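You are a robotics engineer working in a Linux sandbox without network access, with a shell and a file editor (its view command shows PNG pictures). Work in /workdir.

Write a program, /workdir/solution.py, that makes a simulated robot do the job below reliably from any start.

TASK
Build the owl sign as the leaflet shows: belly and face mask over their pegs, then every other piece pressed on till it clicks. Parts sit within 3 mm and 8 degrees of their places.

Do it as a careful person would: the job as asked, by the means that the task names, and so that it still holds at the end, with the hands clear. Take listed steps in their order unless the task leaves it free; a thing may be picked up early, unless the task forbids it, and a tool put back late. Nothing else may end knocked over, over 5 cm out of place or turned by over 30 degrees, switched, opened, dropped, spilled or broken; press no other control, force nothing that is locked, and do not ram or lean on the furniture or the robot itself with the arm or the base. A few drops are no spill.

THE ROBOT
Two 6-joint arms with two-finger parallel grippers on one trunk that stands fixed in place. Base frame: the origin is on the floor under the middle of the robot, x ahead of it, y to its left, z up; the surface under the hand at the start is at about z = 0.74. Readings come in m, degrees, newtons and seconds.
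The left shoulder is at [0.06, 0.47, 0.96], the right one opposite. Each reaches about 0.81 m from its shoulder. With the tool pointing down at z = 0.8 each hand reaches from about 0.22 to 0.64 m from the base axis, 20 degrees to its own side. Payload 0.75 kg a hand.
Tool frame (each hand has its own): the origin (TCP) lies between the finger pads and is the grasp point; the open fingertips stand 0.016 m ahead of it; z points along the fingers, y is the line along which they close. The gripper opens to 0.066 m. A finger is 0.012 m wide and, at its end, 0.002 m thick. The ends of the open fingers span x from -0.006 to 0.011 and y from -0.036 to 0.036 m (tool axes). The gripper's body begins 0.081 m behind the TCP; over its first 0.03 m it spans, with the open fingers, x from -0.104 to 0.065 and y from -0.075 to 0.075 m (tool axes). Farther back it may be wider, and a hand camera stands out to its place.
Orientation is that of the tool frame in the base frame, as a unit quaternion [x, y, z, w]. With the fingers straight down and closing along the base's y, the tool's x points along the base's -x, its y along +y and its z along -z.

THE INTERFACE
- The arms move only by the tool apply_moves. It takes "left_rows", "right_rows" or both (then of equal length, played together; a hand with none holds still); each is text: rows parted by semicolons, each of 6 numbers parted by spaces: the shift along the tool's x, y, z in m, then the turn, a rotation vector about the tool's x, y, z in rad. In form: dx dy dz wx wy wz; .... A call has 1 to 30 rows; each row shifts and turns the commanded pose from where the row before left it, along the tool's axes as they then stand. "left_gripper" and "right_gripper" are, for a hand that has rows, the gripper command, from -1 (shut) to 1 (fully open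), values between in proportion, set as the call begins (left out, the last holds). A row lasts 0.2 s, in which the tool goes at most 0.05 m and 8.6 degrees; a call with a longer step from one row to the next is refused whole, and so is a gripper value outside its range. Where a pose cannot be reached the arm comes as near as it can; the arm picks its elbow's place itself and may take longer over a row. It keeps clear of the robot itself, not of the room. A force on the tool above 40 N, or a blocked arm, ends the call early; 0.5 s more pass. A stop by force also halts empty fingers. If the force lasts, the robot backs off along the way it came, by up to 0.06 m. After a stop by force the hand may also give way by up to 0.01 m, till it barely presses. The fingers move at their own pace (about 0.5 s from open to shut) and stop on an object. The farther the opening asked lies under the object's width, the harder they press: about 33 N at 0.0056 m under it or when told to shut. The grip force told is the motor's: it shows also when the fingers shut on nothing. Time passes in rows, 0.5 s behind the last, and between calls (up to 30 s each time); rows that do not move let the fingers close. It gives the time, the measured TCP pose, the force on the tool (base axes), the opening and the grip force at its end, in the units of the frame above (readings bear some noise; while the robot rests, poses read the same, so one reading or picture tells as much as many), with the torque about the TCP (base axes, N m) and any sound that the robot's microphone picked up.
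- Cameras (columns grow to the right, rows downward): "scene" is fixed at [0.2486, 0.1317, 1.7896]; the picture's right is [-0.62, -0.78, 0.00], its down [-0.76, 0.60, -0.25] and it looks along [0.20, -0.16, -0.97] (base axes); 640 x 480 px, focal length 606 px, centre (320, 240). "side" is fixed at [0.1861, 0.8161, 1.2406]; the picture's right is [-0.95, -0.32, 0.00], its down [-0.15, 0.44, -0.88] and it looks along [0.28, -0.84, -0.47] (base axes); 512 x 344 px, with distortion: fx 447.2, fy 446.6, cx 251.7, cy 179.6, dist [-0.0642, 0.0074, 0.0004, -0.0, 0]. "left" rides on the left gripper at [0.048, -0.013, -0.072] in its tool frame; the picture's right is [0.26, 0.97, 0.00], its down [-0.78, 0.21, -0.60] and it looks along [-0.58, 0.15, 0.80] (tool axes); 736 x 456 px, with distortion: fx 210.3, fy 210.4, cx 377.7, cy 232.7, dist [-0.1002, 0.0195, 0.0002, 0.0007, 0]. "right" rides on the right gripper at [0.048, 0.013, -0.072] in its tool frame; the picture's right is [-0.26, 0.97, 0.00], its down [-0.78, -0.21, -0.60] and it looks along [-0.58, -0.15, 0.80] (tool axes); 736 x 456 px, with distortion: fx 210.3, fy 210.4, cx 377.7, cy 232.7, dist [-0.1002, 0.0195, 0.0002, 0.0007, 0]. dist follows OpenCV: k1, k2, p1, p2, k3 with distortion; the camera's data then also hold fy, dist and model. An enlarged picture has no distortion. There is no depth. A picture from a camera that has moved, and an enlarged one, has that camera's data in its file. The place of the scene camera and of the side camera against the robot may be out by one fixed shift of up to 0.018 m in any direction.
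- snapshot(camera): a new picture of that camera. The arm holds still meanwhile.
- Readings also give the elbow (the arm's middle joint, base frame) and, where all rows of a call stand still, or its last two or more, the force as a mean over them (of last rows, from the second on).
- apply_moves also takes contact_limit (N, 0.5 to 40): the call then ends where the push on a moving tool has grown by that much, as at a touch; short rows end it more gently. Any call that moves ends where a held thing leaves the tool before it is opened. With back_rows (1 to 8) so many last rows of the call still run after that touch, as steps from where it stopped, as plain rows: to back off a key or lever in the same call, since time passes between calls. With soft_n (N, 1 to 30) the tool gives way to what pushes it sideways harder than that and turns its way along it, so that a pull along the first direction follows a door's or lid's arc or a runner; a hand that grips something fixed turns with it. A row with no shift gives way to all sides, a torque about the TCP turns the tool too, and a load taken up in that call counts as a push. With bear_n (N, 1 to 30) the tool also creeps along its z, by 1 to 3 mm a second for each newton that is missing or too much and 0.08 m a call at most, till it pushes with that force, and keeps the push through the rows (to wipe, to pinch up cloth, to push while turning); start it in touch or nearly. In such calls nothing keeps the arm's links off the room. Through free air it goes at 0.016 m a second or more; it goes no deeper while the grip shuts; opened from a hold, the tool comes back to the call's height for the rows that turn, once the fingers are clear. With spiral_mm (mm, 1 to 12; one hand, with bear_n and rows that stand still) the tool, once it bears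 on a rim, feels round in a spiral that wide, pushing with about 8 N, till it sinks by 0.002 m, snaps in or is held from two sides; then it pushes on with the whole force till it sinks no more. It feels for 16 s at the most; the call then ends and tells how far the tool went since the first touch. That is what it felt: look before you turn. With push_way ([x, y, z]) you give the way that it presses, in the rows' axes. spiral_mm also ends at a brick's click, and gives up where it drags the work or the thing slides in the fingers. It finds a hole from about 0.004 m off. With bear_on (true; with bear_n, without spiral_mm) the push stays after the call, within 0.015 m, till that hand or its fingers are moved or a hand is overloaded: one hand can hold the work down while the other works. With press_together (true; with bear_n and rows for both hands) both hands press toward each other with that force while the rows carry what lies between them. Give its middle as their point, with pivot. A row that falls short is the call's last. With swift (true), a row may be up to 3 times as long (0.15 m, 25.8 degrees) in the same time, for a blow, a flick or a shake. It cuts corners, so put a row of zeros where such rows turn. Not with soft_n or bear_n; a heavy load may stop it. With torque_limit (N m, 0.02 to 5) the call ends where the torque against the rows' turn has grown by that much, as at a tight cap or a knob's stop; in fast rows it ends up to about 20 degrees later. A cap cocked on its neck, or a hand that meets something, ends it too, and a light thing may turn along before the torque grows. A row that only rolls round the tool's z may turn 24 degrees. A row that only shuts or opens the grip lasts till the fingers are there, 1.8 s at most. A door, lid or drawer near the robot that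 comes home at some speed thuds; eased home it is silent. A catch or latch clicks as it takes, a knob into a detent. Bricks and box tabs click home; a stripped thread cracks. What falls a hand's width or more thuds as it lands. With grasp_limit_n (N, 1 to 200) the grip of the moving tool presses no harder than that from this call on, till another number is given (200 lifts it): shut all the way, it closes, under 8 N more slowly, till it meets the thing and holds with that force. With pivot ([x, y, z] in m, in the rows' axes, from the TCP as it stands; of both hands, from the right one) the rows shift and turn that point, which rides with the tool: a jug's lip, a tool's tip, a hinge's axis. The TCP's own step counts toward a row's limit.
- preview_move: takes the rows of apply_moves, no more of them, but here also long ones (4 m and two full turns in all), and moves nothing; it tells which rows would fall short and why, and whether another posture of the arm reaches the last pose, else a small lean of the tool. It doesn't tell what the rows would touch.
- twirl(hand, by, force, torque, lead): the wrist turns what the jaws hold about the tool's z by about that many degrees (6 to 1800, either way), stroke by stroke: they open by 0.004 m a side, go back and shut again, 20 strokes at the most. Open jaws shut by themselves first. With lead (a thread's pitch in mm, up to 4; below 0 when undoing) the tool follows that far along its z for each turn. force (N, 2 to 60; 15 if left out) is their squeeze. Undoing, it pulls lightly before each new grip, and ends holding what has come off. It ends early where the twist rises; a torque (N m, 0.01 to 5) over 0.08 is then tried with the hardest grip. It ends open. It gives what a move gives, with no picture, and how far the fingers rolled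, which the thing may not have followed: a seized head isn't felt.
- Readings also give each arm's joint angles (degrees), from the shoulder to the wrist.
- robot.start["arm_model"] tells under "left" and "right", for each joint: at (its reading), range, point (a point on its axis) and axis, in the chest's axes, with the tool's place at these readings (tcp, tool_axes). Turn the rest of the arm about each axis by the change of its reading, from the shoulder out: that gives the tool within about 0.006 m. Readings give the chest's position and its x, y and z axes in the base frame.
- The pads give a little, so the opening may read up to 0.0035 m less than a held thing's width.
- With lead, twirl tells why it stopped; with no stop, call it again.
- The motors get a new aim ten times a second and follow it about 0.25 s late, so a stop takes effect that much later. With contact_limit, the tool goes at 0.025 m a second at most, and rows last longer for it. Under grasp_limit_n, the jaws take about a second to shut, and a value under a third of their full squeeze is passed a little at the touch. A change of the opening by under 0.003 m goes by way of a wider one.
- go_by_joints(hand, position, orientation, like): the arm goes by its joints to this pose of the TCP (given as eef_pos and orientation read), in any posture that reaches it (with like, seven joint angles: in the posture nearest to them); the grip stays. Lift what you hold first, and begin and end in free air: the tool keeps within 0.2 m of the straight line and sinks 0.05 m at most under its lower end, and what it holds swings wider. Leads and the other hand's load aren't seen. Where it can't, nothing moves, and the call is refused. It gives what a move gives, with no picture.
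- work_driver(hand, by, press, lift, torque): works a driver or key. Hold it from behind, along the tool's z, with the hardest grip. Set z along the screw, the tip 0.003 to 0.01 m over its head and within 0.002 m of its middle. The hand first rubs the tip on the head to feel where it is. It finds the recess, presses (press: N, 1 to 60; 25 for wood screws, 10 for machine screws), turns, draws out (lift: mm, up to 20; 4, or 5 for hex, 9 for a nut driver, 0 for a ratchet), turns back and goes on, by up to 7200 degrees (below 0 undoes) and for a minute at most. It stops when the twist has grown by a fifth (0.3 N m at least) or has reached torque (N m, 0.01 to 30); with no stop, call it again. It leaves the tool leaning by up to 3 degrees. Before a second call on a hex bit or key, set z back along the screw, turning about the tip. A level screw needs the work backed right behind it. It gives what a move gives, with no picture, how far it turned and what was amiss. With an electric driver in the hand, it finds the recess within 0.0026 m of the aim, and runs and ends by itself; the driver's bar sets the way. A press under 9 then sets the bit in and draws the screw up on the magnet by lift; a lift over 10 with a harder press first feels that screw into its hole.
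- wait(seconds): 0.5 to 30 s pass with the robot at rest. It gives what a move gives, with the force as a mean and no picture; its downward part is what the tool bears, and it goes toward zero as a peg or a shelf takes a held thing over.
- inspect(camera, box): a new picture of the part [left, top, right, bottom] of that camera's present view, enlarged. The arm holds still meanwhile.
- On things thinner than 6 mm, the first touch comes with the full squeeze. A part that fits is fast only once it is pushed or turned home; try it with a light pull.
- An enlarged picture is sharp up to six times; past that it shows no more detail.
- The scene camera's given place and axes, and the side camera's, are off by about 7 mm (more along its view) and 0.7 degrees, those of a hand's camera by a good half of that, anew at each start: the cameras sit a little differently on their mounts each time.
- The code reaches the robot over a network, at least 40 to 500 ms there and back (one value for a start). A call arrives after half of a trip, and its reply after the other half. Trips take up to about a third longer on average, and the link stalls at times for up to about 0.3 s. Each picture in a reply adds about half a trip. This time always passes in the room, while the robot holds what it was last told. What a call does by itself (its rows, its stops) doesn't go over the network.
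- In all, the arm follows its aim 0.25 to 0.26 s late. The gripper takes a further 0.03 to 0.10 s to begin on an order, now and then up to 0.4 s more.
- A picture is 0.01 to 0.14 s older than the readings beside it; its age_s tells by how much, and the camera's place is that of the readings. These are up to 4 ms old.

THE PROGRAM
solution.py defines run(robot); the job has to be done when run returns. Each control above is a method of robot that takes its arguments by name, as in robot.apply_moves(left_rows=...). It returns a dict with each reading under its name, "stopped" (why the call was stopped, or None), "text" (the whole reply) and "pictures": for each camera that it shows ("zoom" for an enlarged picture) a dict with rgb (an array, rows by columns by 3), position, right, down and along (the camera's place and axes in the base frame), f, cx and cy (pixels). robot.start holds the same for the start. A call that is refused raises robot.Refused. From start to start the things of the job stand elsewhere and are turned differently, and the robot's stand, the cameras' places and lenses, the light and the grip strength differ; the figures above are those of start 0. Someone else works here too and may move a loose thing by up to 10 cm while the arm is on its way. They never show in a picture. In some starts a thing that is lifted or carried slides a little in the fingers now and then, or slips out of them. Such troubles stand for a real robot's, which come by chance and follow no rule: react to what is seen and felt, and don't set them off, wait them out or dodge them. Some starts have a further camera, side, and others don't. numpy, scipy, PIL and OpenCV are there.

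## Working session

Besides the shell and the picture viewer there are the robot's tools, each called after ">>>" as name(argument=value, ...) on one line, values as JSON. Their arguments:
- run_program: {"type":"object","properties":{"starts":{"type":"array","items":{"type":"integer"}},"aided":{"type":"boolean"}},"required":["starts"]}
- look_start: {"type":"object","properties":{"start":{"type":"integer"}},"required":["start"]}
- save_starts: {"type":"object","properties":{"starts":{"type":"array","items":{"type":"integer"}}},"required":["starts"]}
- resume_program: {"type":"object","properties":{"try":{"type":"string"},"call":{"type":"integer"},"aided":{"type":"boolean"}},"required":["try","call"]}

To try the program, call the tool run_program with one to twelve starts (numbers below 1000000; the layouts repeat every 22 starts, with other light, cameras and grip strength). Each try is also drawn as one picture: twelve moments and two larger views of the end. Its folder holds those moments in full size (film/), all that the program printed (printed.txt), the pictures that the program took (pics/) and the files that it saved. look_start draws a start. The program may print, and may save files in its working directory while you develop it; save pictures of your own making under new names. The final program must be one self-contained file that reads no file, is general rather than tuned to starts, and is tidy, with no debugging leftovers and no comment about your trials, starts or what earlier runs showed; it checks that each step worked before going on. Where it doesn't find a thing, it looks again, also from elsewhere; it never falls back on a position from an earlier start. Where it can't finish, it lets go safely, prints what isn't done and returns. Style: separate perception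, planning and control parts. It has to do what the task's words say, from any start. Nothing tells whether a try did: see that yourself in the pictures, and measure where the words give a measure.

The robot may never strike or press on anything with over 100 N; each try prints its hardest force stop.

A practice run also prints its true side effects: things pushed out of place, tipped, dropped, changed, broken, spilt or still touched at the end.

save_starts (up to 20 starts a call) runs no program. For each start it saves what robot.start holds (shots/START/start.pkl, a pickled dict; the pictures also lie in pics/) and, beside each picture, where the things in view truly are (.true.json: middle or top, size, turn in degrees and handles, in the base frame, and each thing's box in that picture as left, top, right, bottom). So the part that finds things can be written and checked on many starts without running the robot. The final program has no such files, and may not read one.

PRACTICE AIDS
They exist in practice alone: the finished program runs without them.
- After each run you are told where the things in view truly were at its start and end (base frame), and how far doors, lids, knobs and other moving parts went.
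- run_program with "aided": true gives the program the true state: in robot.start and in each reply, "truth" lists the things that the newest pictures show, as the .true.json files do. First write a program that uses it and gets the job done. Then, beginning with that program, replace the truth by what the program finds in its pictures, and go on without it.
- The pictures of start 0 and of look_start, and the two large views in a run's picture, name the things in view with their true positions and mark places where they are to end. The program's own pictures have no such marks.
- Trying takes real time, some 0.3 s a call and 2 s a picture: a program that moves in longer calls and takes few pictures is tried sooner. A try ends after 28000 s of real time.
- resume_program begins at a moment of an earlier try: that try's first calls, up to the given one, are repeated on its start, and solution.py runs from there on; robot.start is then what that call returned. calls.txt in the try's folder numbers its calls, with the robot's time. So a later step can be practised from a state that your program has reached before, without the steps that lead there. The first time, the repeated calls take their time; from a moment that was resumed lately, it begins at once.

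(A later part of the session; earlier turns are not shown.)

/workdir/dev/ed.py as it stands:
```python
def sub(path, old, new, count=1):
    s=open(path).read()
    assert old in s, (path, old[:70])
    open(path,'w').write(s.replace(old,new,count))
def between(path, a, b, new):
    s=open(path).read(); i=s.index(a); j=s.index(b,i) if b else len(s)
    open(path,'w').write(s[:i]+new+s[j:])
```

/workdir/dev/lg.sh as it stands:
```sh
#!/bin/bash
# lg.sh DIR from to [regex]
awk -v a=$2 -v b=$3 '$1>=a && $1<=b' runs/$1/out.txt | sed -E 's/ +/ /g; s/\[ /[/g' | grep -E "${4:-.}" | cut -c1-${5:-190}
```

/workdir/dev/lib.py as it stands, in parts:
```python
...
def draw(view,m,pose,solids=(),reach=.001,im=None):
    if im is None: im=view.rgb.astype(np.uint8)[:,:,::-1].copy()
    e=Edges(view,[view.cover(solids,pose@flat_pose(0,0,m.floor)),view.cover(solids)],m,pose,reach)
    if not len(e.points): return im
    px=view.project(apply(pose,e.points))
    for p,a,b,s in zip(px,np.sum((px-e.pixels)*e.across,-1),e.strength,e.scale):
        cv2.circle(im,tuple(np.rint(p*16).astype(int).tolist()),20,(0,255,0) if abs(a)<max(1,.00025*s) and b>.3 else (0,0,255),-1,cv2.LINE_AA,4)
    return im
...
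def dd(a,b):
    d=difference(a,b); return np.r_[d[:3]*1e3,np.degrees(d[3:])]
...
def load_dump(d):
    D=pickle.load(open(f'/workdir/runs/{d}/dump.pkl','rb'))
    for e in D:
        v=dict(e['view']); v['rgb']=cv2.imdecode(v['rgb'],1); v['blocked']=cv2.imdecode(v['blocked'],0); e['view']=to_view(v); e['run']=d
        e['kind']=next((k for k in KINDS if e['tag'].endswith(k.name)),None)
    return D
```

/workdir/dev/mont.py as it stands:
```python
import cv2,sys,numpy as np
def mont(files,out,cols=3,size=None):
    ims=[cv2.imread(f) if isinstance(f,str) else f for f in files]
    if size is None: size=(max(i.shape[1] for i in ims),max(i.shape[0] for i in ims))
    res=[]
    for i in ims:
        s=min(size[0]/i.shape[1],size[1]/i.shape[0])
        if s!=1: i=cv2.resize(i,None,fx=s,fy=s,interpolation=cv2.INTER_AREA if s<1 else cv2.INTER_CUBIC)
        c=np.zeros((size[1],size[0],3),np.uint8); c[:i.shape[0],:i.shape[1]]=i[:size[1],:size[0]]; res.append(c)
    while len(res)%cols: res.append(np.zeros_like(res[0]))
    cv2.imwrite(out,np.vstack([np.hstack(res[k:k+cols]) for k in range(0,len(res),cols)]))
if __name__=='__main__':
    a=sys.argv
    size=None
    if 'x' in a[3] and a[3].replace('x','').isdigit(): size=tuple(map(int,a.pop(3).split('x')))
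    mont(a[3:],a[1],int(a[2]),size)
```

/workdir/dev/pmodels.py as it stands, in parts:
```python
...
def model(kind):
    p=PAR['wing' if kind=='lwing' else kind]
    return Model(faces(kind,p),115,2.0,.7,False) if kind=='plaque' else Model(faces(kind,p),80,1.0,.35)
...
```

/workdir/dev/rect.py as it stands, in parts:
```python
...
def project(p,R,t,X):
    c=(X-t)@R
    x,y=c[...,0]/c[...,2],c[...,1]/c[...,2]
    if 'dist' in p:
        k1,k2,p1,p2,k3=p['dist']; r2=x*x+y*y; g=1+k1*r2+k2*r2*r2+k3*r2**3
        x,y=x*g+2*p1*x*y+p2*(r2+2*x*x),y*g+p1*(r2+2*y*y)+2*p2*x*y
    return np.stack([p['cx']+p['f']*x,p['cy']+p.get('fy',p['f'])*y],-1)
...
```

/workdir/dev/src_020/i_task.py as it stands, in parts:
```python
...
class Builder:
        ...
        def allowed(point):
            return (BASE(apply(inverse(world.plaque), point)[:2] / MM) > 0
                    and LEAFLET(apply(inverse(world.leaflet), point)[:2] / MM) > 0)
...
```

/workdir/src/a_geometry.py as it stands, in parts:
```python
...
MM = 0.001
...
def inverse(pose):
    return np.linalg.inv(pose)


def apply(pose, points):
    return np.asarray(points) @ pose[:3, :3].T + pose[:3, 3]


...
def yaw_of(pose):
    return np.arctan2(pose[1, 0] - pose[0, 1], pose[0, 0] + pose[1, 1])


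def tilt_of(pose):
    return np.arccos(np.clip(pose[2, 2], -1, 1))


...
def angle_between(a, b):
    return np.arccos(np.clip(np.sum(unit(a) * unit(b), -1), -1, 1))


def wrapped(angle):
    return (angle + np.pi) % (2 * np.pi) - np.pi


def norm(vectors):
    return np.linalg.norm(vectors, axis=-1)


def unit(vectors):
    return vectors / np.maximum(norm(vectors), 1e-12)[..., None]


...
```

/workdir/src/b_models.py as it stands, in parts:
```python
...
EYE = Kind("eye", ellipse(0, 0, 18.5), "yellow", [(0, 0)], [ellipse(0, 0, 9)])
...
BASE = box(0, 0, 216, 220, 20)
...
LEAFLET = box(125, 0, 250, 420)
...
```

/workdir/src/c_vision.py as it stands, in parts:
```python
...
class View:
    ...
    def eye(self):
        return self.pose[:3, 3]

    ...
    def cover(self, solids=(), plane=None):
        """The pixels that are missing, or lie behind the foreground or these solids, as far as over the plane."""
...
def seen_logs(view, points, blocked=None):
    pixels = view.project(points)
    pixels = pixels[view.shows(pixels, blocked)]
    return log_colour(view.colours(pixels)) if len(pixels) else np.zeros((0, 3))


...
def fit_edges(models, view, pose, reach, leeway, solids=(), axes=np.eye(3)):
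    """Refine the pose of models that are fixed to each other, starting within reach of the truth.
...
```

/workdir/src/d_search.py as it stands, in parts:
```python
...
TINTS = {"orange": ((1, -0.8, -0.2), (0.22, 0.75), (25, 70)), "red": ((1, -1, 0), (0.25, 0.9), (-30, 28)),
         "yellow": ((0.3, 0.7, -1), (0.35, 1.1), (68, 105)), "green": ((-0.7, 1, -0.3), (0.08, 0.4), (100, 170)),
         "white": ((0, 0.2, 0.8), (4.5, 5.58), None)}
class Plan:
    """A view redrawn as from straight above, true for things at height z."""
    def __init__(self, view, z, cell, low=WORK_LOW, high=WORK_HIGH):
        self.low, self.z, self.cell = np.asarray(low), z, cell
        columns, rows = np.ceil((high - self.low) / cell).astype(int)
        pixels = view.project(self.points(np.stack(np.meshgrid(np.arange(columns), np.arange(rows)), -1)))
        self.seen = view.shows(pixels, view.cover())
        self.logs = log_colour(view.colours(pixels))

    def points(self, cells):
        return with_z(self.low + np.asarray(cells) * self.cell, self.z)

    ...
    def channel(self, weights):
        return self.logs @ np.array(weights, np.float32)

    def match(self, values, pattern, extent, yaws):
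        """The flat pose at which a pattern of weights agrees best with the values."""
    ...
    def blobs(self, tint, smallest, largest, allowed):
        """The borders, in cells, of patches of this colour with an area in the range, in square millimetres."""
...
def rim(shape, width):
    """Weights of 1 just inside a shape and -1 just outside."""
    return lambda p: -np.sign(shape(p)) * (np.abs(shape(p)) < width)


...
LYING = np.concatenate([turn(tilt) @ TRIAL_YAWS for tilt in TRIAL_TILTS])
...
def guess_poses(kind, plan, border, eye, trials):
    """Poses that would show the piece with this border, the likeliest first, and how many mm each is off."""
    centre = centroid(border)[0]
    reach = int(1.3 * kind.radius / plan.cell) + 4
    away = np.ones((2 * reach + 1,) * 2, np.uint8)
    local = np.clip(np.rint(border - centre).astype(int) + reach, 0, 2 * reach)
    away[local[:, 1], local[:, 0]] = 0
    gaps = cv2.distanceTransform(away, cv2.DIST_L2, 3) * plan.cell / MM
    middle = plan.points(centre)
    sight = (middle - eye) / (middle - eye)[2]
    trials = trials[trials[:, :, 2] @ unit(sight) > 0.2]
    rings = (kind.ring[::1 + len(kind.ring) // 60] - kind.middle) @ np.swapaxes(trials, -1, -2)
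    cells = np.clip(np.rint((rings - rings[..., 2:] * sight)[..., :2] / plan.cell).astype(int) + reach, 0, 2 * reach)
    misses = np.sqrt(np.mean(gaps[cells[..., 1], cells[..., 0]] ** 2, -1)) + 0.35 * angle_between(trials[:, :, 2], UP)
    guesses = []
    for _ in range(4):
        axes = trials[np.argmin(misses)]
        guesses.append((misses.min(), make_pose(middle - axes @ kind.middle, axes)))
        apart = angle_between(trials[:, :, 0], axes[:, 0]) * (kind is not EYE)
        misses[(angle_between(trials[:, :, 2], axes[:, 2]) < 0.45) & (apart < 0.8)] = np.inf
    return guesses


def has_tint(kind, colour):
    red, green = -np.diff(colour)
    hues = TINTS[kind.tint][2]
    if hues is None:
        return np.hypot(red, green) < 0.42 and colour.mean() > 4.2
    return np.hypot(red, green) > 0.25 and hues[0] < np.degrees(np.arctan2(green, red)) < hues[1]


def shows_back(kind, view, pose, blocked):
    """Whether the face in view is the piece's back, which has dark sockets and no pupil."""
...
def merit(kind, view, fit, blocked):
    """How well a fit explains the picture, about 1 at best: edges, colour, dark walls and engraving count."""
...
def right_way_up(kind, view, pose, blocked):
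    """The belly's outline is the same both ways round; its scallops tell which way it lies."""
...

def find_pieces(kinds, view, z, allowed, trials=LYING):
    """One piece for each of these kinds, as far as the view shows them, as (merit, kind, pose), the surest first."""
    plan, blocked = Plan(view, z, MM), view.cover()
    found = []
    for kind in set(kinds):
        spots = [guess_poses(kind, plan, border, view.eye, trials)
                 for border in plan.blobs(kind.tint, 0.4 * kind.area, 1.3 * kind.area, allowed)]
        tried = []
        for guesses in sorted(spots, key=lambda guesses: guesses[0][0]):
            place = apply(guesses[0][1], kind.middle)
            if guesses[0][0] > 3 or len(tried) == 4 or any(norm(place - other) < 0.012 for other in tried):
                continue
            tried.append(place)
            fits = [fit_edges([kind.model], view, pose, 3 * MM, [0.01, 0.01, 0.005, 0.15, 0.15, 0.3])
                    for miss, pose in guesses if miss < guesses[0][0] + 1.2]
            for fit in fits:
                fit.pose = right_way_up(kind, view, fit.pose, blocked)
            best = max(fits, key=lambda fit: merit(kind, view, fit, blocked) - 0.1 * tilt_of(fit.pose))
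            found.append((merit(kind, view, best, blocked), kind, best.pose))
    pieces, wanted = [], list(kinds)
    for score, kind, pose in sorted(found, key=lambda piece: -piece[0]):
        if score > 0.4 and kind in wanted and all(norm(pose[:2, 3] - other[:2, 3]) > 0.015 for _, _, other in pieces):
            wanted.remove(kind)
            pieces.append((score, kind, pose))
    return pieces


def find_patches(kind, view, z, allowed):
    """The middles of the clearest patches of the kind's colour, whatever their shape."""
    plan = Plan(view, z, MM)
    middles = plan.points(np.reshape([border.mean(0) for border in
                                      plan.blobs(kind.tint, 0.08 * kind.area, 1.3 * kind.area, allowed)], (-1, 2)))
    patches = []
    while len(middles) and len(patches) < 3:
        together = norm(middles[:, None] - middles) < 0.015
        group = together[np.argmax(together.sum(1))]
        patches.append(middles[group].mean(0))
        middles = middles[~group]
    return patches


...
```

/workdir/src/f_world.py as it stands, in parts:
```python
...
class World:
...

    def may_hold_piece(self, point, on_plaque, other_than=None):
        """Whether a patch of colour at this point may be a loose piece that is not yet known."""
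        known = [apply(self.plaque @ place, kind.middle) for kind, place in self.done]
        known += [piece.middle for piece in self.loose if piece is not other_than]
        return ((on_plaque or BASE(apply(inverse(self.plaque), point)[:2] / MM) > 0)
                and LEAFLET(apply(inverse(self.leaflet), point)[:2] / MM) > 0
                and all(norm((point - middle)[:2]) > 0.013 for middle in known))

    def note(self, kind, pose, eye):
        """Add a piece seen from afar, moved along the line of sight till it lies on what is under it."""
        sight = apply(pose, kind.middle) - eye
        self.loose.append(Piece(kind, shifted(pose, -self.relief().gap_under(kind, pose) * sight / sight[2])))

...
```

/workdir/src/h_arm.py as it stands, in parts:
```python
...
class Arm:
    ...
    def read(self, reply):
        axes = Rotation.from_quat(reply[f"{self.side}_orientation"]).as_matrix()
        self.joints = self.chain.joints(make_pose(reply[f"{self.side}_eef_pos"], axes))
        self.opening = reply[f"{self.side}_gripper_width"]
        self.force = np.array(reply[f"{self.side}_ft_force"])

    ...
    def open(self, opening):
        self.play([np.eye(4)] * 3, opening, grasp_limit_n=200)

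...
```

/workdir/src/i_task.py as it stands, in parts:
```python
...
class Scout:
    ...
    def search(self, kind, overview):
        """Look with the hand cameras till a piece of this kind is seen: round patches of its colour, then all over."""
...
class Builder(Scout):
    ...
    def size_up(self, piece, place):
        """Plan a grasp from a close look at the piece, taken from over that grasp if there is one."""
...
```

```bash
cd /workdir && dev/lg.sh 039_start1105 365 402 '.' 170 | grep -v 'cr r press'; dev/lg.sh 039_start1105 526 647 'pick|close|load|SETB|TEXT|offset|DONE|STEP|TRUTH' 600; python3 - <<'E'
exec(open('/workdir/dev/lib.py').read())
D=load_dump('039_start1105')
for e in D:
    if 340<e['n']<440 or e['n']>590:
        T=e['truth']; print(e['n'],e['tag'],[(t['name'][4:],t['centre'],t['yaw'],t['tilt']) for t in T if any(k in t['name'] for k in('eye','beak','plaque'))])
E
```

```text
 365 756.9 mv r travel<hover<put_on p [508.6 41.4 817.8] err [-2.4 -1. -1.1 -1. 0. 0.1] F [-2.8 -2.2 1.6] w 35.8
 366 756.9 load eye sup 1.00 n 143 e 0.11 moved [-0.1 -0.1 0. -0.1 0.2 -0.1] tilt 1.1 tip [1.6 -1.1 -6.4] 0.1s
 367 756.9 plaque see_plaque<hover<put_on sup 0.97 n 625 e 0.23 moved [-0.1 0.1 0.1 -0.2 0. 0. ] 0.2s
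 368 759.8 mv r approach<hover<put_on p [513.8 42.6 805.4] err [2.8 -0.1 3.3 0.5 -0.5 0.1] F [-0.8 -1.8 1.4] w 35.8
 369 761.4 cr r approach<hover err [2.5 -0.5 2.9 0.4 -0.4 -0.1] F [-2.2 -1.6 -0.2] w 35.8
 370 762.5 cr r approach<hover err [0. -1.1 -0.6 -0.1 0.2 -0.2] F [-3.9 -2.4 1.4] w 35.8
 371 763.7 cr r approach<hover err [0. -1. -0.6 0. 0.1 -0.1] F [-3. -1.6 0.5] w 35.8
 372 764.8 cr r approach<hover err [0.1 -1.1 -1.4 -0.1 0.2 -0.3] F [-4.1 -4.3 0.7] w 35.8
 373 766.0 cr r approach<hover err [0.1 0.6 -0.7 0.1 -0.2 0.1] F [-1.1 -1.1 1. ] w 35.8
 374 767.1 cr r lower<put_on err [0.2 1.1 6. 0.3 -0.3 0.2] F [-0.3 -0.9 1.5] w 35.8
 375 768.3 cr r lower<put_on err [-0.3 0.1 2.5 0. 0. 0.3] F [-2.6 -3.6 2. ] w 35.8
 376 769.5 cr r lower<put_on err [0.1 0.1 -0. 0.1 0.1 0. ] F [-2.2 -0.9 1.5] w 35.8
 376 769.5 lower put_on left -0.0
 385 781.4 relax r moved [0. 0.3 0.3 -0. 0.1 -0.1] F [-1.8 -3. 4. ]
 386 783.4 mv r rise<put_on<mount p [510.9 42.3 788. ] err [-3.9 -5. -17.6 -1.6 0.6 0.5] F [3. 3.6 -6.2] w 35.8
 387 785.3 mv r rise<put_on<mount p [510.6 44. 792.2] err [-4.2 -3.2 -13.4 -1.2 1. 0.7] F [4.8 4.3 -7.7] w 35.8
 388 787.1 mv r rise<put_on<mount p [516.3 48.6 801.9] err [1.5 1.4 -3.7 0.3 -0.2 -0.1] F [7.6 8. -8.6] w 35.8
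 389 788.9 TEXT ['stopped in row 5 (right hand): the arm was blocked (hand on something outside); the commanded pose is now the measured one'] stopped in row 5 (right han
 389 788.9 mv r travel<hover<put_on p [506.1 38.3 786.5] err [-5. -4.4 -32.6 -2.1 1.8 -0.2] F [1.1 0.4 -0.4] w 35.8
 389 788.9 === SETBACK eye the right arm did not get through: stopped in row 5 (right hand): the arm was blocked (hand on something outside); the commanded pose is now th
 390 790.0 relax r moved [0.1 0.1 0. -0.1 -0.1 0.1] F [2.1 2.1 -1.7]
 391 791.9 mv r rise<recover<persist p [502.8 35.1 788.5] err [-3.3 -3.3 -18. -1.4 0.9 0.5] F [4.4 3.8 -6.6] w 35.8
 392 793.9 mv r rise<recover<persist p [503.1 34.8 788.3] err [-3. -3.7 -18.3 -1.3 0.7 0.4] F [9.6 11. -9.5] w 35.8
 393 795.9 mv r rise<recover<persist p [502. 34.2 788. ] err [-4.1 -4.2 -18.6 -1.3 1.2 -0.1] F [8.9 8.2 -11.6] w 35.8
 394 797.3 TEXT ['stopped in row 3 (right hand): the arm was blocked; the commanded pose is now the measured one'] stopped in row 3 (right hand): the arm was blocked; the
 394 797.3 mv r travel<lay_down<recover p [499.8 32.1 787. ] err [-23.9 291.1 4.1 -5.6 1.7 -52.9] F [-2.4 -3.2 3.6] w 35.8
 395 798.6 cr r lower<recover err [0.8 0.6 80.2 0.2 -0.2 -0.2] F [-0.3 -1.4 -1.1] w 35.8
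 396 800.0 cr r lower<recover err [1.1 1.2 79.8 0.5 -0.3 -0.4] F [-1. -2.6 1.9] w 35.8
 397 801.3 cr r lower<recover err [1.6 1.6 79.7 0.6 -0.6 -0.3] F [-3.3 -3.1 4.4] w 35.8
 397 801.3 lower recover left 79.7
 398 803.9 TEXT ['heard: pop'] None
 398 803.9 open r moved [1.2 -1. 0.1 0.1 -0.1 -0. ] F [-2. -1. -0.6] w 45.7
 399 805.1 relax r moved [1.4 1. 0.7 0.3 -0.4 -0.3] F [2.5 1. -1. ]
 400 807.8 mv r rise<let_go<recover p [502.4 31.5 827. ] err [-1.7 -2.2 -5.5 -0.5 0.5 -0.1] F [-0.1 0.1 -2.4] w 45.7
 401 809.2 open r moved [1.4 0.9 3.5 0.3 -0.3 0.1] F [2.4 3.9 -2.4] w 50.8
 402 811.5 mv r rise<recover<persist p [503.9 32. 860.7] err [0.1 -0.5 0.2 -0.3 -0.2 0. ] F [-0.6 0.3 -2.6] w 50.8
 402 811.5 === STEP eye
 567 1094.9 === STEP moon
 574 1100.6 pick moon cost 4.9 left q [-19. 37. 101. -37. 52. -55.] tip [4.5 1.4 -5.5] lean -31 w 33.8 0.5s
 576 1110.8 pick moon cost 5.0 left q [-19. 36. 103. -37. 49. -54.] tip [4.5 1.4 -5.5] lean -29 w 33.8 0.5s
 583 1123.9 close l moved [-0.2 -0.3 -0.1 0.1 0.2 0.3] F [-1.8 1.8 3.7] w 26.0
 585 1126.3 load moon sup 1.00 n 107 e 0.12 moved [-0.8 -0.8 0.2 -0.5 1.2 0.2] tilt 0.0 tip [7.1 -0.6 -7.3] 0.0s
 589 1143.0 load moon sup 0.95 n 107 e 0.14 moved [0.2 -0. 0.2 2.1 1.2 0.8] tilt 2.8 tip [7.3 -0.7 -7.2] 0.0s
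 602 1159.1 TEXT ['heard: snap'] None
 605 1164.4 === DONE moon
 605 1164.4 === STEP branch
 614 1179.8 pick branch cost 0.4 right q [40. 45. 80. -11. 43. -138.] tip [13.7 0. -6.7] lean -15 w 20.0 0.8s
 617 1196.9 pick branch cost 0.4 right q [40. 45. 79. -12. 44. -137.] tip [13.7 0. -6.7] lean -15 w 20.0 0.7s
 625 1210.9 close r moved [-0. 0. -0.9 -0. 0. 0.1] F [-0.1 -0.2 3.2] w 19.6
 627 1213.2 load branch sup 0.99 n 202 e 0.09 moved [1.8 1.5 0.2 -0.2 0.6 0.2] tilt 1.0 tip [14.7 0.6 -8. ] 0.1s
 631 1228.4 load branch sup 0.94 n 186 e 0.11 moved [0.1 -0.1 0.2 0.2 0.2 -0.1] tilt 0.6 tip [14.7 0.6 -8.1] 0.0s
 642 1242.4 TEXT ['heard: snap'] None
 645 1248.8 === DONE branch
 647 1257.9 TRUTH owl plaque [472. 62. 764.] y-90.0 t0; owl belly [436. 62. 767.] y-90.0 t0; owl face mask [512. 62. 767.] y-89.0 t0; owl branch [389. 62. 767.] y-90.0 t0; owl right wing [446. 26. 777.] y-90.0 t0; owl left wing [445. 98. 777.] y-90.0 t0; owl beak [494. 62. 777.] y-89.0 t0; owl eye [518. 91. 777.] y8.0 t0; owl eye [519. 33. 777.] y-71.0 t0; owl moon [551. -23. 764.] y-92.0 t0;
350 scene [('plaque', [0.476, 0.08, 0.764], -90.0, 0), ('beak', [0.498, 0.08, 0.777], -89.0, 0), ('eye', [0.522, 0.109, 0.777], 8.0, 0), ('eye', [0.523, -0.25, 0.754], -19.0, 0)]
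352 piece eye [('plaque', [0.476, 0.08, 0.764], -90.0, 0), ('beak', [0.498, 0.08, 0.777], -89.0, 0), ('eye', [0.522, 0.109, 0.777], 8.0, 0), ('eye', [0.523, -0.25, 0.754], -19.0, 0)]
364 load eye [('plaque', [0.476, 0.08, 0.764], -90.0, 0), ('beak', [0.498, 0.08, 0.777], -89.0, 0), ('eye', [0.522, 0.109, 0.777], 8.0, 0), ('eye', [0.521, -0.251, 0.781], -19.0, 0)]
366 load eye [('plaque', [0.476, 0.08, 0.764], -90.0, 0), ('beak', [0.498, 0.08, 0.777], -89.0, 0), ('eye', [0.522, 0.109, 0.777], 8.0, 0), ('eye', [0.519, 0.049, 0.809], -72.0, 1)]
367 plaque [('plaque', [0.476, 0.08, 0.764], -90.0, 0), ('beak', [0.498, 0.08, 0.777], -89.0, 0), ('eye', [0.522, 0.109, 0.777], 8.0, 0), ('eye', [0.52, 0.049, 0.809], -72.0, 1)]
410 scene [('plaque', [0.464, 0.071, 0.764], -90.0, 0), ('beak', [0.485, 0.071, 0.777], -90.0, 0), ('eye', [0.51, 0.1, 0.777], 8.0, 0), ('eye', [0.51, 0.042, 0.777], -71.0, 0)]
413 plaque [('plaque', [0.464, 0.071, 0.764], -90.0, 0), ('beak', [0.485, 0.071, 0.777], -90.0, 0), ('eye', [0.51, 0.1, 0.777], 8.0, 0), ('eye', [0.51, 0.042, 0.777], -71.0, 0)]
414 piece eye [('plaque', [0.464, 0.071, 0.764], -90.0, 0), ('beak', [0.485, 0.071, 0.777], -90.0, 0), ('eye', [0.51, 0.1, 0.777], 8.0, 0), ('eye', [0.51, 0.042, 0.777], -71.0, 0)]
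434 plaque [('plaque', [0.465, 0.07, 0.764], -90.0, 0), ('beak', [0.487, 0.07, 0.777], -90.0, 0), ('eye', [0.511, 0.099, 0.777], 8.0, 0), ('eye', [0.511, 0.041, 0.777], -71.0, 0)]
435 piece eye [('plaque', [0.465, 0.07, 0.764], -90.0, 0), ('beak', [0.487, 0.07, 0.777], -90.0, 0), ('eye', [0.511, 0.099, 0.777], 8.0, 0), ('eye', [0.511, 0.041, 0.777], -71.0, 0)]
614 scene [('plaque', [0.472, 0.062, 0.764], -90.0, 0), ('beak', [0.494, 0.063, 0.777], -90.0, 0), ('eye', [0.518, 0.092, 0.777], 8.0, 0), ('eye', [0.518, 0.034, 0.777], -71.0, 0)]
617 piece branch [('plaque', [0.472, 0.062, 0.764], -90.0, 0), ('beak', [0.494, 0.063, 0.777], -90.0, 0), ('eye', [0.518, 0.092, 0.777], 8.0, 0), ('eye', [0.518, 0.034, 0.777], -71.0, 0)]
627 load branch [('plaque', [0.472, 0.062, 0.764], -90.0, 0), ('beak', [0.494, 0.063, 0.777], -90.0, 0), ('eye', [0.518, 0.092, 0.777], 8.0, 0), ('eye', [0.518, 0.034, 0.777], -71.0, 0)]
631 load branch [('plaque', [0.472, 0.062, 0.764], -90.0, 0), ('beak', [0.494, 0.063, 0.777], -90.0, 0), ('eye', [0.518, 0.092, 0.777], 8.0, 0), ('eye', [0.518, 0.034, 0.777], -71.0, 0)]
632 plaque [('plaque', [0.472, 0.062, 0.764], -90.0, 0), ('beak', [0.494, 0.063, 0.777], -90.0, 0), ('eye', [0.518, 0.092, 0.777], 8.0, 0), ('eye', [0.518, 0.034, 0.777], -71.0, 0)]
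```

```bash
cd /workdir
cat > dev/t30.py <<'E'
# all grasps of tilted pieces: tilt, planned tip, width after closing, tip after lift
import re,glob,sys
for d in sorted(sum([glob.glob(f'runs/{r}_start*') for r in sys.argv[1:]],[])):
    try: Ls=[re.sub(r'\[ ','[',re.sub(' +',' ',l)) for l in open(d+'/out.txt')]
    except: continue
    t=pk=None
    for i,l in enumerate(Ls):
        m=re.match(r' ?\d+ \S+ piece (.*?) see_piece<size_up.* tilt (\S+)',l)
        if m: t=(m[1],float(m[2]))
        m=re.match(r' ?\d+ \S+ pick .* cost (\S+) .*(tip .*w \S+)',l)
        if m: pk=m[1]+' '+m[2]
        m=re.match(r' ?(\d+) \S+ close \w moved (\[.*?\]) F (\[.*\]) w (\S+)',l)
        if m and t and t[1]>20:
            nx=next((x for x in Ls[i+1:i+6] if ' load ' in x or 'SETB' in x),'')
            q=re.search(r'sup (\S+).*(tilt \S+ tip \[.*\])',nx)
            print(d[5:],'L%d'%(int(d.split('start')[1])%22),m[1],t,pk,'-> w',m[4],'Fz',m[3].split()[-1],q.groups() if q else nx[-60:].strip())
E
python3 dev/t30.py 0{1,2,3}? | cut -c1-200
```

```text
021_start13 L13 337 ('moon', 26.0) 5.6 tip [1.9 -0.6 -5.9] lean 6 w 40.0 -> w 38.9 Fz 0.2] ('0.86', 'tilt 26.2 tip [-1.6 1.5 -11.1]')
021_start7 L7 308 ('beak', 35.7) 14.8 tip [2.7 1.9 -2.2] lean 24 w 21.2 -> w 20.4 Fz 2.7] ('0.41', 'tilt 24.0 tip [6.1 -0.4 -5.7]')
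022_start443 L3 337 ('eye', 28.1) 1.1 tip [-1. 1.8 -5.1] lean -2 w 37.0 -> w 35.9 Fz 2.4] ('1.00', 'tilt 28.5 tip [-2. 2.8 -4.5]')
022_start444 L4 470 ('branch', 22.4) 1.4 tip [-15.9 -0. -7.1] lean -8 w 20.0 -> w 19.0 Fz 2.5] ('0.83', 'tilt 18.7 tip [-15.9 -0.2 -8. ]')
022_start446 L6 367 ('eye', 27.2) 2.0 tip [0.6 -2.2 -4.8] lean -14 w 37.0 -> w 35.8 Fz ] ('1.00', 'tilt 27.1 tip [0. -2.2 -5.5]')
022_start446 L6 549 ('branch', 38.5) 3.2 tip [14.1 0.1 -5. ] lean -9 w 20.0 -> w 19.8 Fz 2.9] ('0.92', 'tilt 33.3 tip [15.7 0.4 -4. ]')
022_start449 L9 356 ('eye', 24.9) 8.3 tip [2.1 -0. -4.5] lean 23 w 37.0 -> w 35.4 Fz 0.6] ('0.99', 'tilt 25.8 tip [2.1 0.1 -4.6]')
022_start457 L17 218 ('beak', 37.4) 6.2 tip [2.5 -0.1 -5.1] lean 2 w 29.1 -> w 28.2 Fz 3.9] ('0.98', 'tilt 35.0 tip [3.1 -0.6 -4.6]')
022_start460 L20 287 ('eye', 20.2) 0.6 tip [-2. -0. -5.9] lean -5 w 37.0 -> w 35.7 Fz 2.5] ('1.00', 'tilt 19.6 tip [-2.8 0.3 -7.6]')
023_start5 L5 118 ('beak', 48.1) 1.4 tip [-1. 5.5 -5.9] lean 23 w 21.2 -> w 20.2 Fz 1.1] ('1.00', 'tilt 49.7 tip [0. 7.2 -6.6]')
025_start673 L13 342 ('moon', 27.1) 6.2 tip [2.1 -0.7 -5.5] lean 8 w 40.0 -> w 38.6 Fz 3.8] ('1.00', 'tilt 26.9 tip [2.9 -0.9 -5.6]')
025_start679 L19 925 ('beak', 34.2) 0.9 tip [0.8 5.9 -5.1] lean -9 w 21.2 -> w 20.1 Fz 2.6] ('0.94', 'tilt 33.6 tip [0.3 5.9 -7.5]')
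028_start669 L9 330 ('eye', 25.1) 9.0 tip [2. 1.1 -2.8] lean -20 w 37.0 -> w 36.2 Fz 0.5] ('1.00', 'tilt 28.1 tip [3.3 1.6 -8. ]')
028_start679 L19 219 ('beak', 38.4) 0.9 tip [0.8 5.9 -5.1] lean -5 w 21.2 -> w 20.0 Fz 2.2] ('1.00', 'tilt 37.8 tip [-0.8 7.5 -8. ]')
028_start899 L19 213 ('beak', 38.3) 1.0 tip [0.8 5.9 -5.1] lean -5 w 21.2 -> w 20.4 Fz 3.2] ('0.98', 'tilt 38.7 tip [1.7 4.6 -6.9]')
039_start1104 L4 519 ('branch', 22.1) 2.0 tip [-31.2 -0.3 -6. ] lean -12 w 20.0 -> w 19.1 Fz 3.7] ('0.96', 'tilt 19.8 tip [-31. -1.1 -9. ]')
039_start1105 L5 271 ('beak', 46.1) 1.5 tip [-1.3 5. -5.4] lean 21 w 21.2 -> w 20.4 Fz 1.1] ('0.96', 'tilt 43.8 tip [-0.1 7.2 -7.9]')
039_start1106 L6 328 ('eye', 27.2) 1.8 tip [-1.1 -2. -4.8] lean -17 w 37.0 -> w 35.7 Fz 1.6] ('1.00', 'tilt 25.9 tip [-0.4 -1.8 -10.3]')
039_start1106 L6 499 ('branch', 37.3) 4.1 tip [-0.9 4.8 -4.1] lean -8 w 20.0 -> w 11.4 Fz 11.8] ('0.41', 'tilt 33.5 tip [0.3 -1.1 0.1]')
039_start1109 L9 336 ('eye', 25.2) 4.0 tip [2. -0.5 -4.5] lean -24 w 37.0 -> w 35.6 Fz 2.4] ('1.00', 'tilt 26.8 tip [2.4 -0.3 -8.1]')
039_start1119 L19 280 ('beak', 38.1) 1.0 tip [0.8 5.9 -5.1] lean -5 w 21.2 -> w 20.3 Fz 4.3] ('1.00', 'tilt 39.3 tip [0.3 6.9 -5.1]')
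```

```bash
cd /workdir && grep -l find_pieces dev/*.py; ls dev; ls runs | sed 's/_start.*//' | sort | uniq -c | awk '{printf "%s:%s ",$2,$1}'; ls runs/*/dump.pkl | wc -l; du -sh runs; cat dev/world.py; cat dev/t18.py
```

```text
dev/debug.py
dev/t11.py
dev/t12.py
build.sh
colours.py
debug.py
ed.py
exp10.py
exp11.py
exp12.py
exp13.py
exp14.py
exp15.py
exp5.py
exp6.py
exp7.py
exp8.py
exp9.py
exp_base.py
hand.pkl
kin0.py
lay.py
leaf.py
lg.sh
lib.py
mont.py
overview.py
par.json
pegs.py
plot.py
pmodels.py
rect.py
rect2.py
refine.py
src_020
src_022
src_028
src_039
sum.sh
t1.py
t10.py
t11.py
t12.py
t13.py
t14.py
t15.py
t16.py
t17.py
t18.py
t19.py
t2.py
t20.py
t21.py
t22.py
t23.py
t24.py
t25.py
t26.py
t27.py
t28.py
t3.py
t30.py
t4.py
t5.py
t6.py
t7.py
t8.py
t9.py
world.py
004:1 005:1 006:4 007:4 008:3 009:2 010:1 011:12 012:1 013:1 014:1 015:2 016:2 017:1 018:2 019:1 020:2 021:4 022:12 023:4 024:4 025:12 026:3 027:3 028:6 029:1 030:1 031:1 032:1 033:1 034:6 035:4 036:1 037:1 038:1 039:12 76
1.3G	runs
# rebuild the World of a run at a scene view (from dump.pkl); arms are uncalibrated
exec(open('/workdir/dev/lib.py').read())
class FakeRobot:
    def __init__(s,layout): s.start=pickle.load(open(f'/workdir/shots/{layout}/start.pkl','rb'))
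def rebuild(run,n):
    D=load_dump(run); S=[e for e in D if e['tag']=='scene']; e=[e for e in S if e['n']<=n][-1]
    b=Builder(FakeRobot(int(run.split('start')[1])%22)); v=S[0]['view']
    board=find_board(v,PLAQUE_TOP-THICKNESS); w=b.world=World(e['pose'],board,find_leaflet(v,board[2,3]-BOARD_THICKNESS))
    w.done=STEPS[:e['done']]
    for on in (False,True): b.note_pieces(w.missing(),e['view'],on)
    return b,e
def sketch(b,name,extra=(),lines=()):
    w=b.world; S=1400; im=np.full((int(.7*S),int(1.1*S),3),255,np.uint8)
    P=lambda p:np.rint(np.stack([(.55-p[...,1])*S,(.9-p[...,0])*S],-1)).astype(np.int32)
    poly=lambda p,c,t=1:cv2.polylines(im,[P(p)],True,c,t,cv2.LINE_AA)
    poly(apply(w.board,BOARD_SLAB[1]),(0,160,200)); poly(apply(w.plaque,PLAQUE_LAYERS[0][1]),(200,80,0))
    poly(apply(w.leaflet,np.array([(0,-.215,0),(0,.215,0),(.05,.215,0),(.05,-.215,0)])),(120,120,120))
    for p in w.loose: poly(apply(p.pose,p.kind.ring),(0,0,0))
    for a in b.arms: poly(a.chain.shoulder+.74*TRIAL_YAWS[:,:,0],(200,200,255))
    for ring in extra: poly(ring,(0,0,255))
    for l in lines: cv2.arrowedLine(im,tuple(P(l[0]).tolist()),tuple(P(l[-1]).tolist()),(0,150,0),2)
    cv2.imwrite(name,im)
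# refit all dumped piece / load / plaque views of a run; compare with a saved baseline
exec(open('/workdir/dev/lib.py').read())
import os
what,out=sys.argv[1],sys.argv[2]; R={}
for d in sorted(sum([glob.glob(f'runs/{r}_start*') for r in sys.argv[3:]],[])):
    for e in load_dump(d[5:]):
        if not e['tag'].startswith(what): continue
        t=time.process_time()
        if what=='piece': m,p=refine_piece(e['kind'],e['view'],e['guess'],e['solids'],5*MM)
        elif what=='load': f=refine_load(e['kind'],e['view'],e['guess'],e['tool']); m,p=f.support,f.pose
        else: f=refine_plaque(e['view'],e['guess'],STEPS[:e['done']],4*MM); m,p=f.support,f.pose
        R[d[5:],e['n'],e['tag']]=(m,p,time.process_time()-t)
pickle.dump(R,open(f'/tmp/{what}_{out}.pkl','wb'))
print(what,len(R),'mean',np.mean([r[0] for r in R.values()]).round(3),'time',np.mean([r[2] for r in R.values()]).round(2))
if out!='old' and os.path.exists(f'/tmp/{what}_old.pkl'):
    O=pickle.load(open(f'/tmp/{what}_old.pkl','rb'))
    for k,r in R.items():
        o=O[k]; d=dd(r[1],o[1]); d[5]*='eye' not in k[2]
        if abs(o[0]-r[0])>.12 or norm(d[:3])>1.5 or norm(d[3:])>4 or r[0]<.7: print(*k,f'{o[0]:.2f}->{r[0]:.2f}',d.round(1))
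```

```bash
cd /workdir && python3 - <<'E'
exec(open('dev/ed.py').read())
p='src/d_search.py'
sub(p,'''    middle = plan.points(centre)
    sight = (middle - eye) / (middle - eye)[2]
    trials = trials[trials[:, :, 2] @ unit(sight) > 0.2]
    rings = (kind.ring[::1 + len(kind.ring) // 60] - kind.middle) @ np.swapaxes(trials, -1, -2)
    cells = np.clip(np.rint((rings - rings[..., 2:] * sight)[..., :2] / plan.cell).astype(int) + reach, 0, 2 * reach)
''','''    middle = plan.points(centre)
    trials = trials[trials[:, :, 2] @ unit(eye - middle) > 0.2]
    rays = middle - eye + (kind.ring[::1 + len(kind.ring) // 60] - kind.middle) @ np.swapaxes(trials, -1, -2)
    rings = eye + rays * (plan.z - eye[2]) / np.minimum(rays[..., 2:], -0.01)
    cells = np.clip(np.rint(plan.cells(rings) - centre).astype(int) + reach, 0, 2 * reach)
''')
between(p,'def find_pieces(kinds, view, z, allowed, trials=LYING):','def find_patches(kind, view, z, allowed):','''def best_fit(kind, view, guesses):
    """The merit and pose of the best fit from any of these guesses, and the share of the outline that confirms it."""
    blocked = view.cover()
    fits = [fit_edges([kind.model], view, pose, 3 * MM, [0.01, 0.01, 0.005, 0.15, 0.15, 0.3]) for pose in guesses]
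    for fit in fits:
        fit.pose = right_way_up(kind, view, fit.pose, blocked)
    best = max(fits, key=lambda fit: merit(kind, view, fit, blocked) - 0.1 * tilt_of(fit.pose))
    return merit(kind, view, best, blocked), best.pose, best.count / np.sum(~kind.model.is_foot)


def fits_by_patch(kind, view, plan, allowed, trials):
    """Merits and poses from patches of the kind's colour that have its shape."""
    spots = [guess_poses(kind, plan, border, view.eye, trials)
             for border in plan.blobs(kind.tint, 0.4 * kind.area, 1.3 * kind.area, allowed)]
    tried = []
    for guesses in sorted(spots, key=lambda guesses: guesses[0][0]):
        least, place = guesses[0][0], apply(guesses[0][1], kind.middle)
        if least < 3 and len(tried) < 4 and all(norm(place - other) > 0.012 for other in tried):
            tried.append(place)
            yield best_fit(kind, view, [pose for miss, pose in guesses if miss < least + 1.2])[:2]


def fits_by_outline(kind, view, z, allowed):
    """Merits and poses from edges that run like the outline of a lying piece, which may be partly hidden or shaded."""
    plan = Plan(view, z, 1.5 * MM)
    edges = plan.channel(TINTS[kind.tint][0])
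    edges = np.clip(edges - cv2.blur(edges, (7, 7)), -0.06, 0.06)
    plan.seen &= allowed(plan.grid)
    for _ in range(3):
        guess = plan.match(edges, rim(kind.shape, 3), kind.radius + 0.01, np.radians(np.arange(0, 360, 8)))
        cv2.fillPoly(edges, [np.rint(plan.cells(apply(guess, kind.ring))).astype(np.int32)], 0)
        score, pose, share = best_fit(kind, view, [guess])
        if score > 0.6 and share > 0.4 and allowed(apply(pose, kind.middle)):
            yield score, pose


def find_pieces(kinds, view, z, allowed, trials=LYING):
    """One piece for each of these kinds, as far as the view shows them, as (merit, kind, pose), the surest first."""
    plan, found = Plan(view, z, MM), []
    for kind in set(kinds):
        fits = list(fits_by_patch(kind, view, plan, allowed, trials))
        if sum(score > 0.7 for score, _ in fits) < kinds.count(kind):
            fits += fits_by_outline(kind, view, z, allowed)
        found += [(score, kind, pose) for score, pose in fits]
    pieces, wanted = [], list(kinds)
    for score, kind, pose in sorted(found, key=lambda piece: -piece[0]):
        if score > 0.4 and kind in wanted and all(norm(pose[:2, 3] - other[:2, 3]) > 0.015 for _, _, other in pieces):
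            wanted.remove(kind)
            pieces.append((score, kind, pose))
    return pieces


def find_patches(kind, view, z, allowed):''')
sub(p,'''        pixels = view.project(self.points(np.stack(np.meshgrid(np.arange(columns), np.arange(rows)), -1)))
''','''        self.grid = self.points(np.stack(np.meshgrid(np.arange(columns), np.arange(rows)), -1))
        pixels = view.project(self.grid)
''')
p='src/f_world.py'
between(p,'    def may_hold_piece(','    def note(','''    def may_hold_piece(self, points, on_plaque, other_than=None):
        """For each point, whether a patch of colour there may be a loose piece that is not yet known."""
        known = [apply(self.plaque @ place, kind.middle) for kind, place in self.done]
        known += [piece.middle for piece in self.loose if piece is not other_than]
        return np.all([on_plaque | (BASE(apply(inverse(self.plaque), points)[..., :2] / MM) > 0),
                       LEAFLET(apply(inverse(self.leaflet), points)[..., :2] / MM) > 0,
                       *(norm((points - middle)[..., :2]) > 0.013 for middle in known)], 0)

    def note(''')
E
cat dev/ed.py; grep -n "def find_patches" -B3 -A3 src/d_search.py; grep -n "def note" src/f_world.py
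```

```text
def sub(path, old, new, count=1):
    s=open(path).read()
    assert old in s, (path, old[:70])
    open(path,'w').write(s.replace(old,new,count))
def between(path, a, b, new):
    s=open(path).read(); i=s.index(a); j=s.index(b,i) if b else len(s)
    open(path,'w').write(s[:i]+new+s[j:])
233-    return pieces
234-
235-
236:def find_patches(kind, view, z, allowed):def find_patches(kind, view, z, allowed):
237-    """The middles of the clearest patches of the kind's colour, whatever their shape."""
238-    plan = Plan(view, z, MM)
239-    middles = plan.points(np.reshape([border.mean(0) for border in
65:    def note(    def note(self, kind, pose, eye):
```

```bash
cd /workdir && python3 - <<'E'
exec(open('dev/ed.py').read())
sub('src/d_search.py','def find_patches(kind, view, z, allowed):def find_patches(kind, view, z, allowed):','def find_patches(kind, view, z, allowed):')
sub('src/f_world.py','    def note(    def note(self','    def note(self')
E
cat > dev/t31.py <<'E'
# find_pieces on close views with known answers; optional occlusion/shadow. usage: t31.py old|new step RUNS
import sys,glob
exec(open('/workdir/dev/lib.py').read())
if sys.argv[1]=='old': exec(open('/workdir/dev/src_039/d_search.py').read())
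rng=np.random.default_rng(0); step=int(sys.argv[2]); R={}; i=0
yes=lambda p:np.ones(np.shape(p)[:-1],bool)
for d in sorted(sum([glob.glob(f'runs/{r}_start*') for r in sys.argv[3:]],[])):
    log=open(d+'/out.txt').read()
    for e in load_dump(d[5:]):
        if not e['tag'].startswith('piece') or e['pose'][2,3]>.7645: continue
        k,v,P=e['kind'],e['view'],e['pose']
        f=fit_edges([k.model],v,P,MM,[.001]*3+[.01]*3)
        if merit(k,v,f,v.cover())<.8: continue
        i+=1
        if i%step: continue
        px=v.project(apply(P,k.ring)); g=np.stack(np.meshgrid(np.arange(v.width),np.arange(v.height)),-1)
        for mode in ('plain','cut','shade'):
            w=copy.copy(v); a=rng.uniform(0,6.28); n=np.array([np.cos(a),np.sin(a)]); s=px@n
            if mode=='cut': w.blocked=(g@n>s.min()+.7*np.ptp(s)).astype(np.uint8); w.rgb=v.rgb*(1-.8*w.blocked[...,None]).astype(np.float32)
            if mode=='shade': w.rgb=v.rgb*(1-.5*np.clip((g@n-s.mean())/(.2*np.ptp(s))+.5,0,1))[...,None].astype(np.float32)
            t=time.process_time(); r=find_pieces([k],w,apply(P,k.middle)[2]+rng.uniform(-.004,.004),yes); t=time.process_time()-t
            res='miss'
            if r:
                q=r[0][2]; ok=norm((apply(q,k.middle)-apply(P,k.middle))[:2])<.006 and (k is EYE or abs(wrapped(yaw_of(q)-yaw_of(P)))<.3) and angle_between(q[:3,2],P[:3,2])<.35
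                res='ok' if ok else 'WRONG'
                if not ok: print(d[5:],e['n'],k.name,mode,f'{r[0][0]:.2f}',dd(q,P).round())
            R.setdefault(mode,[]).append((res,t,k.name))
for m,r in R.items(): print(m,{x:sum(a[0]==x for a in r) for x in('ok','miss','WRONG')},f'{np.mean([a[1] for a in r]):.1f}s',[a[2] for a in r if a[0]=='miss'])
E
(timeout 560 python3 dev/t31.py old 4 039 > /tmp/old.txt 2>&1 &) ; timeout 560 python3 dev/t31.py new 4 039; cat /tmp/old.txt
```

```text
039_start1102 418 branch cut 0.68 [  0.   0.   0.  23.   4. 178.]
039_start1104 279 beak cut 0.86 [ -3.  -0.  -5.  -9. -33.  -4.]
039_start1107 518 branch cut 0.81 [ -0.  -1.  -1.  -3.   0. 180.]
039_start1112 51 belly cut 0.82 [   1.   -3.    5.  -15.    8. -169.]
plain {'ok': 36, 'miss': 0, 'WRONG': 0} 1.1s []
cut {'ok': 30, 'miss': 2, 'WRONG': 4} 2.2s ['right wing', 'face mask']
shade {'ok': 31, 'miss': 5, 'WRONG': 0} 2.4s ['eye', 'eye', 'eye', 'eye', 'eye']
039_start1101 83 belly cut 0.76 [  1.   0.   4.  17.   3. 172.]
039_start1104 50 belly cut 0.61 [ -4.   5.  20.  26. -48. -90.]
039_start1104 279 beak cut 0.42 [ -2.   1.   1. -17. -67. -89.]
039_start1106 428 moon cut 0.49 [-11.   4.   9.  -3.   6. -79.]
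039_start1107 195 right wing cut 0.63 [ 3. -5. -6. 16.  4. -2.]
039_start1109 159 left wing cut 0.54 [ -4.   6.   3. -11.  11.  19.]
039_start1112 51 belly cut 0.81 [   1.   -3.    5.  -16.    8. -169.]
plain {'ok': 30, 'miss': 6, 'WRONG': 0} 0.3s ['belly', 'face mask', 'face mask', 'face mask', 'belly', 'face mask']
cut {'ok': 15, 'miss': 14, 'WRONG': 7} 0.3s ['right wing', 'right wing', 'face mask', 'branch', 'face mask', 'face mask', 'face mask', 'right wing', 'face mask', 'eye', 'belly', 'face mask', 'eye', 'branch']
shade {'ok': 16, 'miss': 20, 'WRONG': 0} 0.3s ['belly', 'face mask', 'eye', 'belly', 'face mask', 'moon', 'face mask', 'eye', 'face mask', 'moon', 'belly', 'eye', 'eye', 'belly', 'moon', 'face mask', 'moon', 'belly', 'face mask', 'eye']
```

```bash
cd /workdir && cat > dev/t32.py <<'E'
exec(open('/workdir/dev/lib.py').read())
rng=np.random.default_rng(0); ims=[]
yes=lambda p:np.ones(np.shape(p)[:-1],bool)
for d in sorted(glob.glob('runs/039_start110[0-4]')):
    for e in load_dump(d[5:]):
        if not e['tag']=='piece eye' or e['pose'][2,3]>.7645: continue
        k,v,P=e['kind'],e['view'],e['pose']
        px=v.project(apply(P,k.ring)); g=np.stack(np.meshgrid(np.arange(v.width),np.arange(v.height)),-1)
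        w=copy.copy(v); a=rng.uniform(0,6.28); n=np.array([np.cos(a),np.sin(a)]); s=px@n
        w.rgb=v.rgb*(1-.5*np.clip((g@n-s.mean())/(.2*np.ptp(s))+.5,0,1))[...,None].astype(np.float32)
        f=fit_edges([k.model],w,P,3*MM,[.01,.01,.005,.15,.15,.3]); top=np.median(seen_logs(w,apply(P,k.model.inner_points[0])),0)
        print(d[5:],e['n'],round(f.support,2),round(merit(k,w,f,w.cover()),2),has_tint(k,top),shows_back(k,w,P,w.cover()),[round(x[0],2) for x in fits_by_outline(k,w,P[2,3],yes)],len(find_pieces([k],w,P[2,3],yes)))
        ims.append(draw(w,k.model,f.pose))
mont(ims[:9],'view/a.jpg',3,(490,304))
E
python3 dev/t32.py
```

```text
039_start1100 271 0.0 0.0 False True [] 0
039_start1100 272 0.93 0.86 True False [np.float64(0.87), np.float64(0.87), np.float64(0.87)] 1
039_start1100 274 1.0 0.0 True True [] 0
039_start1100 310 0.99 0.9 True False [np.float64(0.9), np.float64(0.9), np.float64(0.9)] 1
039_start1101 310 1.0 0.88 True False [np.float64(0.87), np.float64(0.87), np.float64(0.87)] 1
039_start1101 346 1.0 0.85 True False [np.float64(0.86), np.float64(0.86), np.float64(0.86)] 1
039_start1102 284 1.0 0.0 True True [] 0
039_start1102 322 1.0 0.8 True False [np.float64(0.81), np.float64(0.81), np.float64(0.81)] 1
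039_start1104 311 1.0 0.0 True True [] 0
039_start1104 348 1.0 0.0 True True [] 0
```

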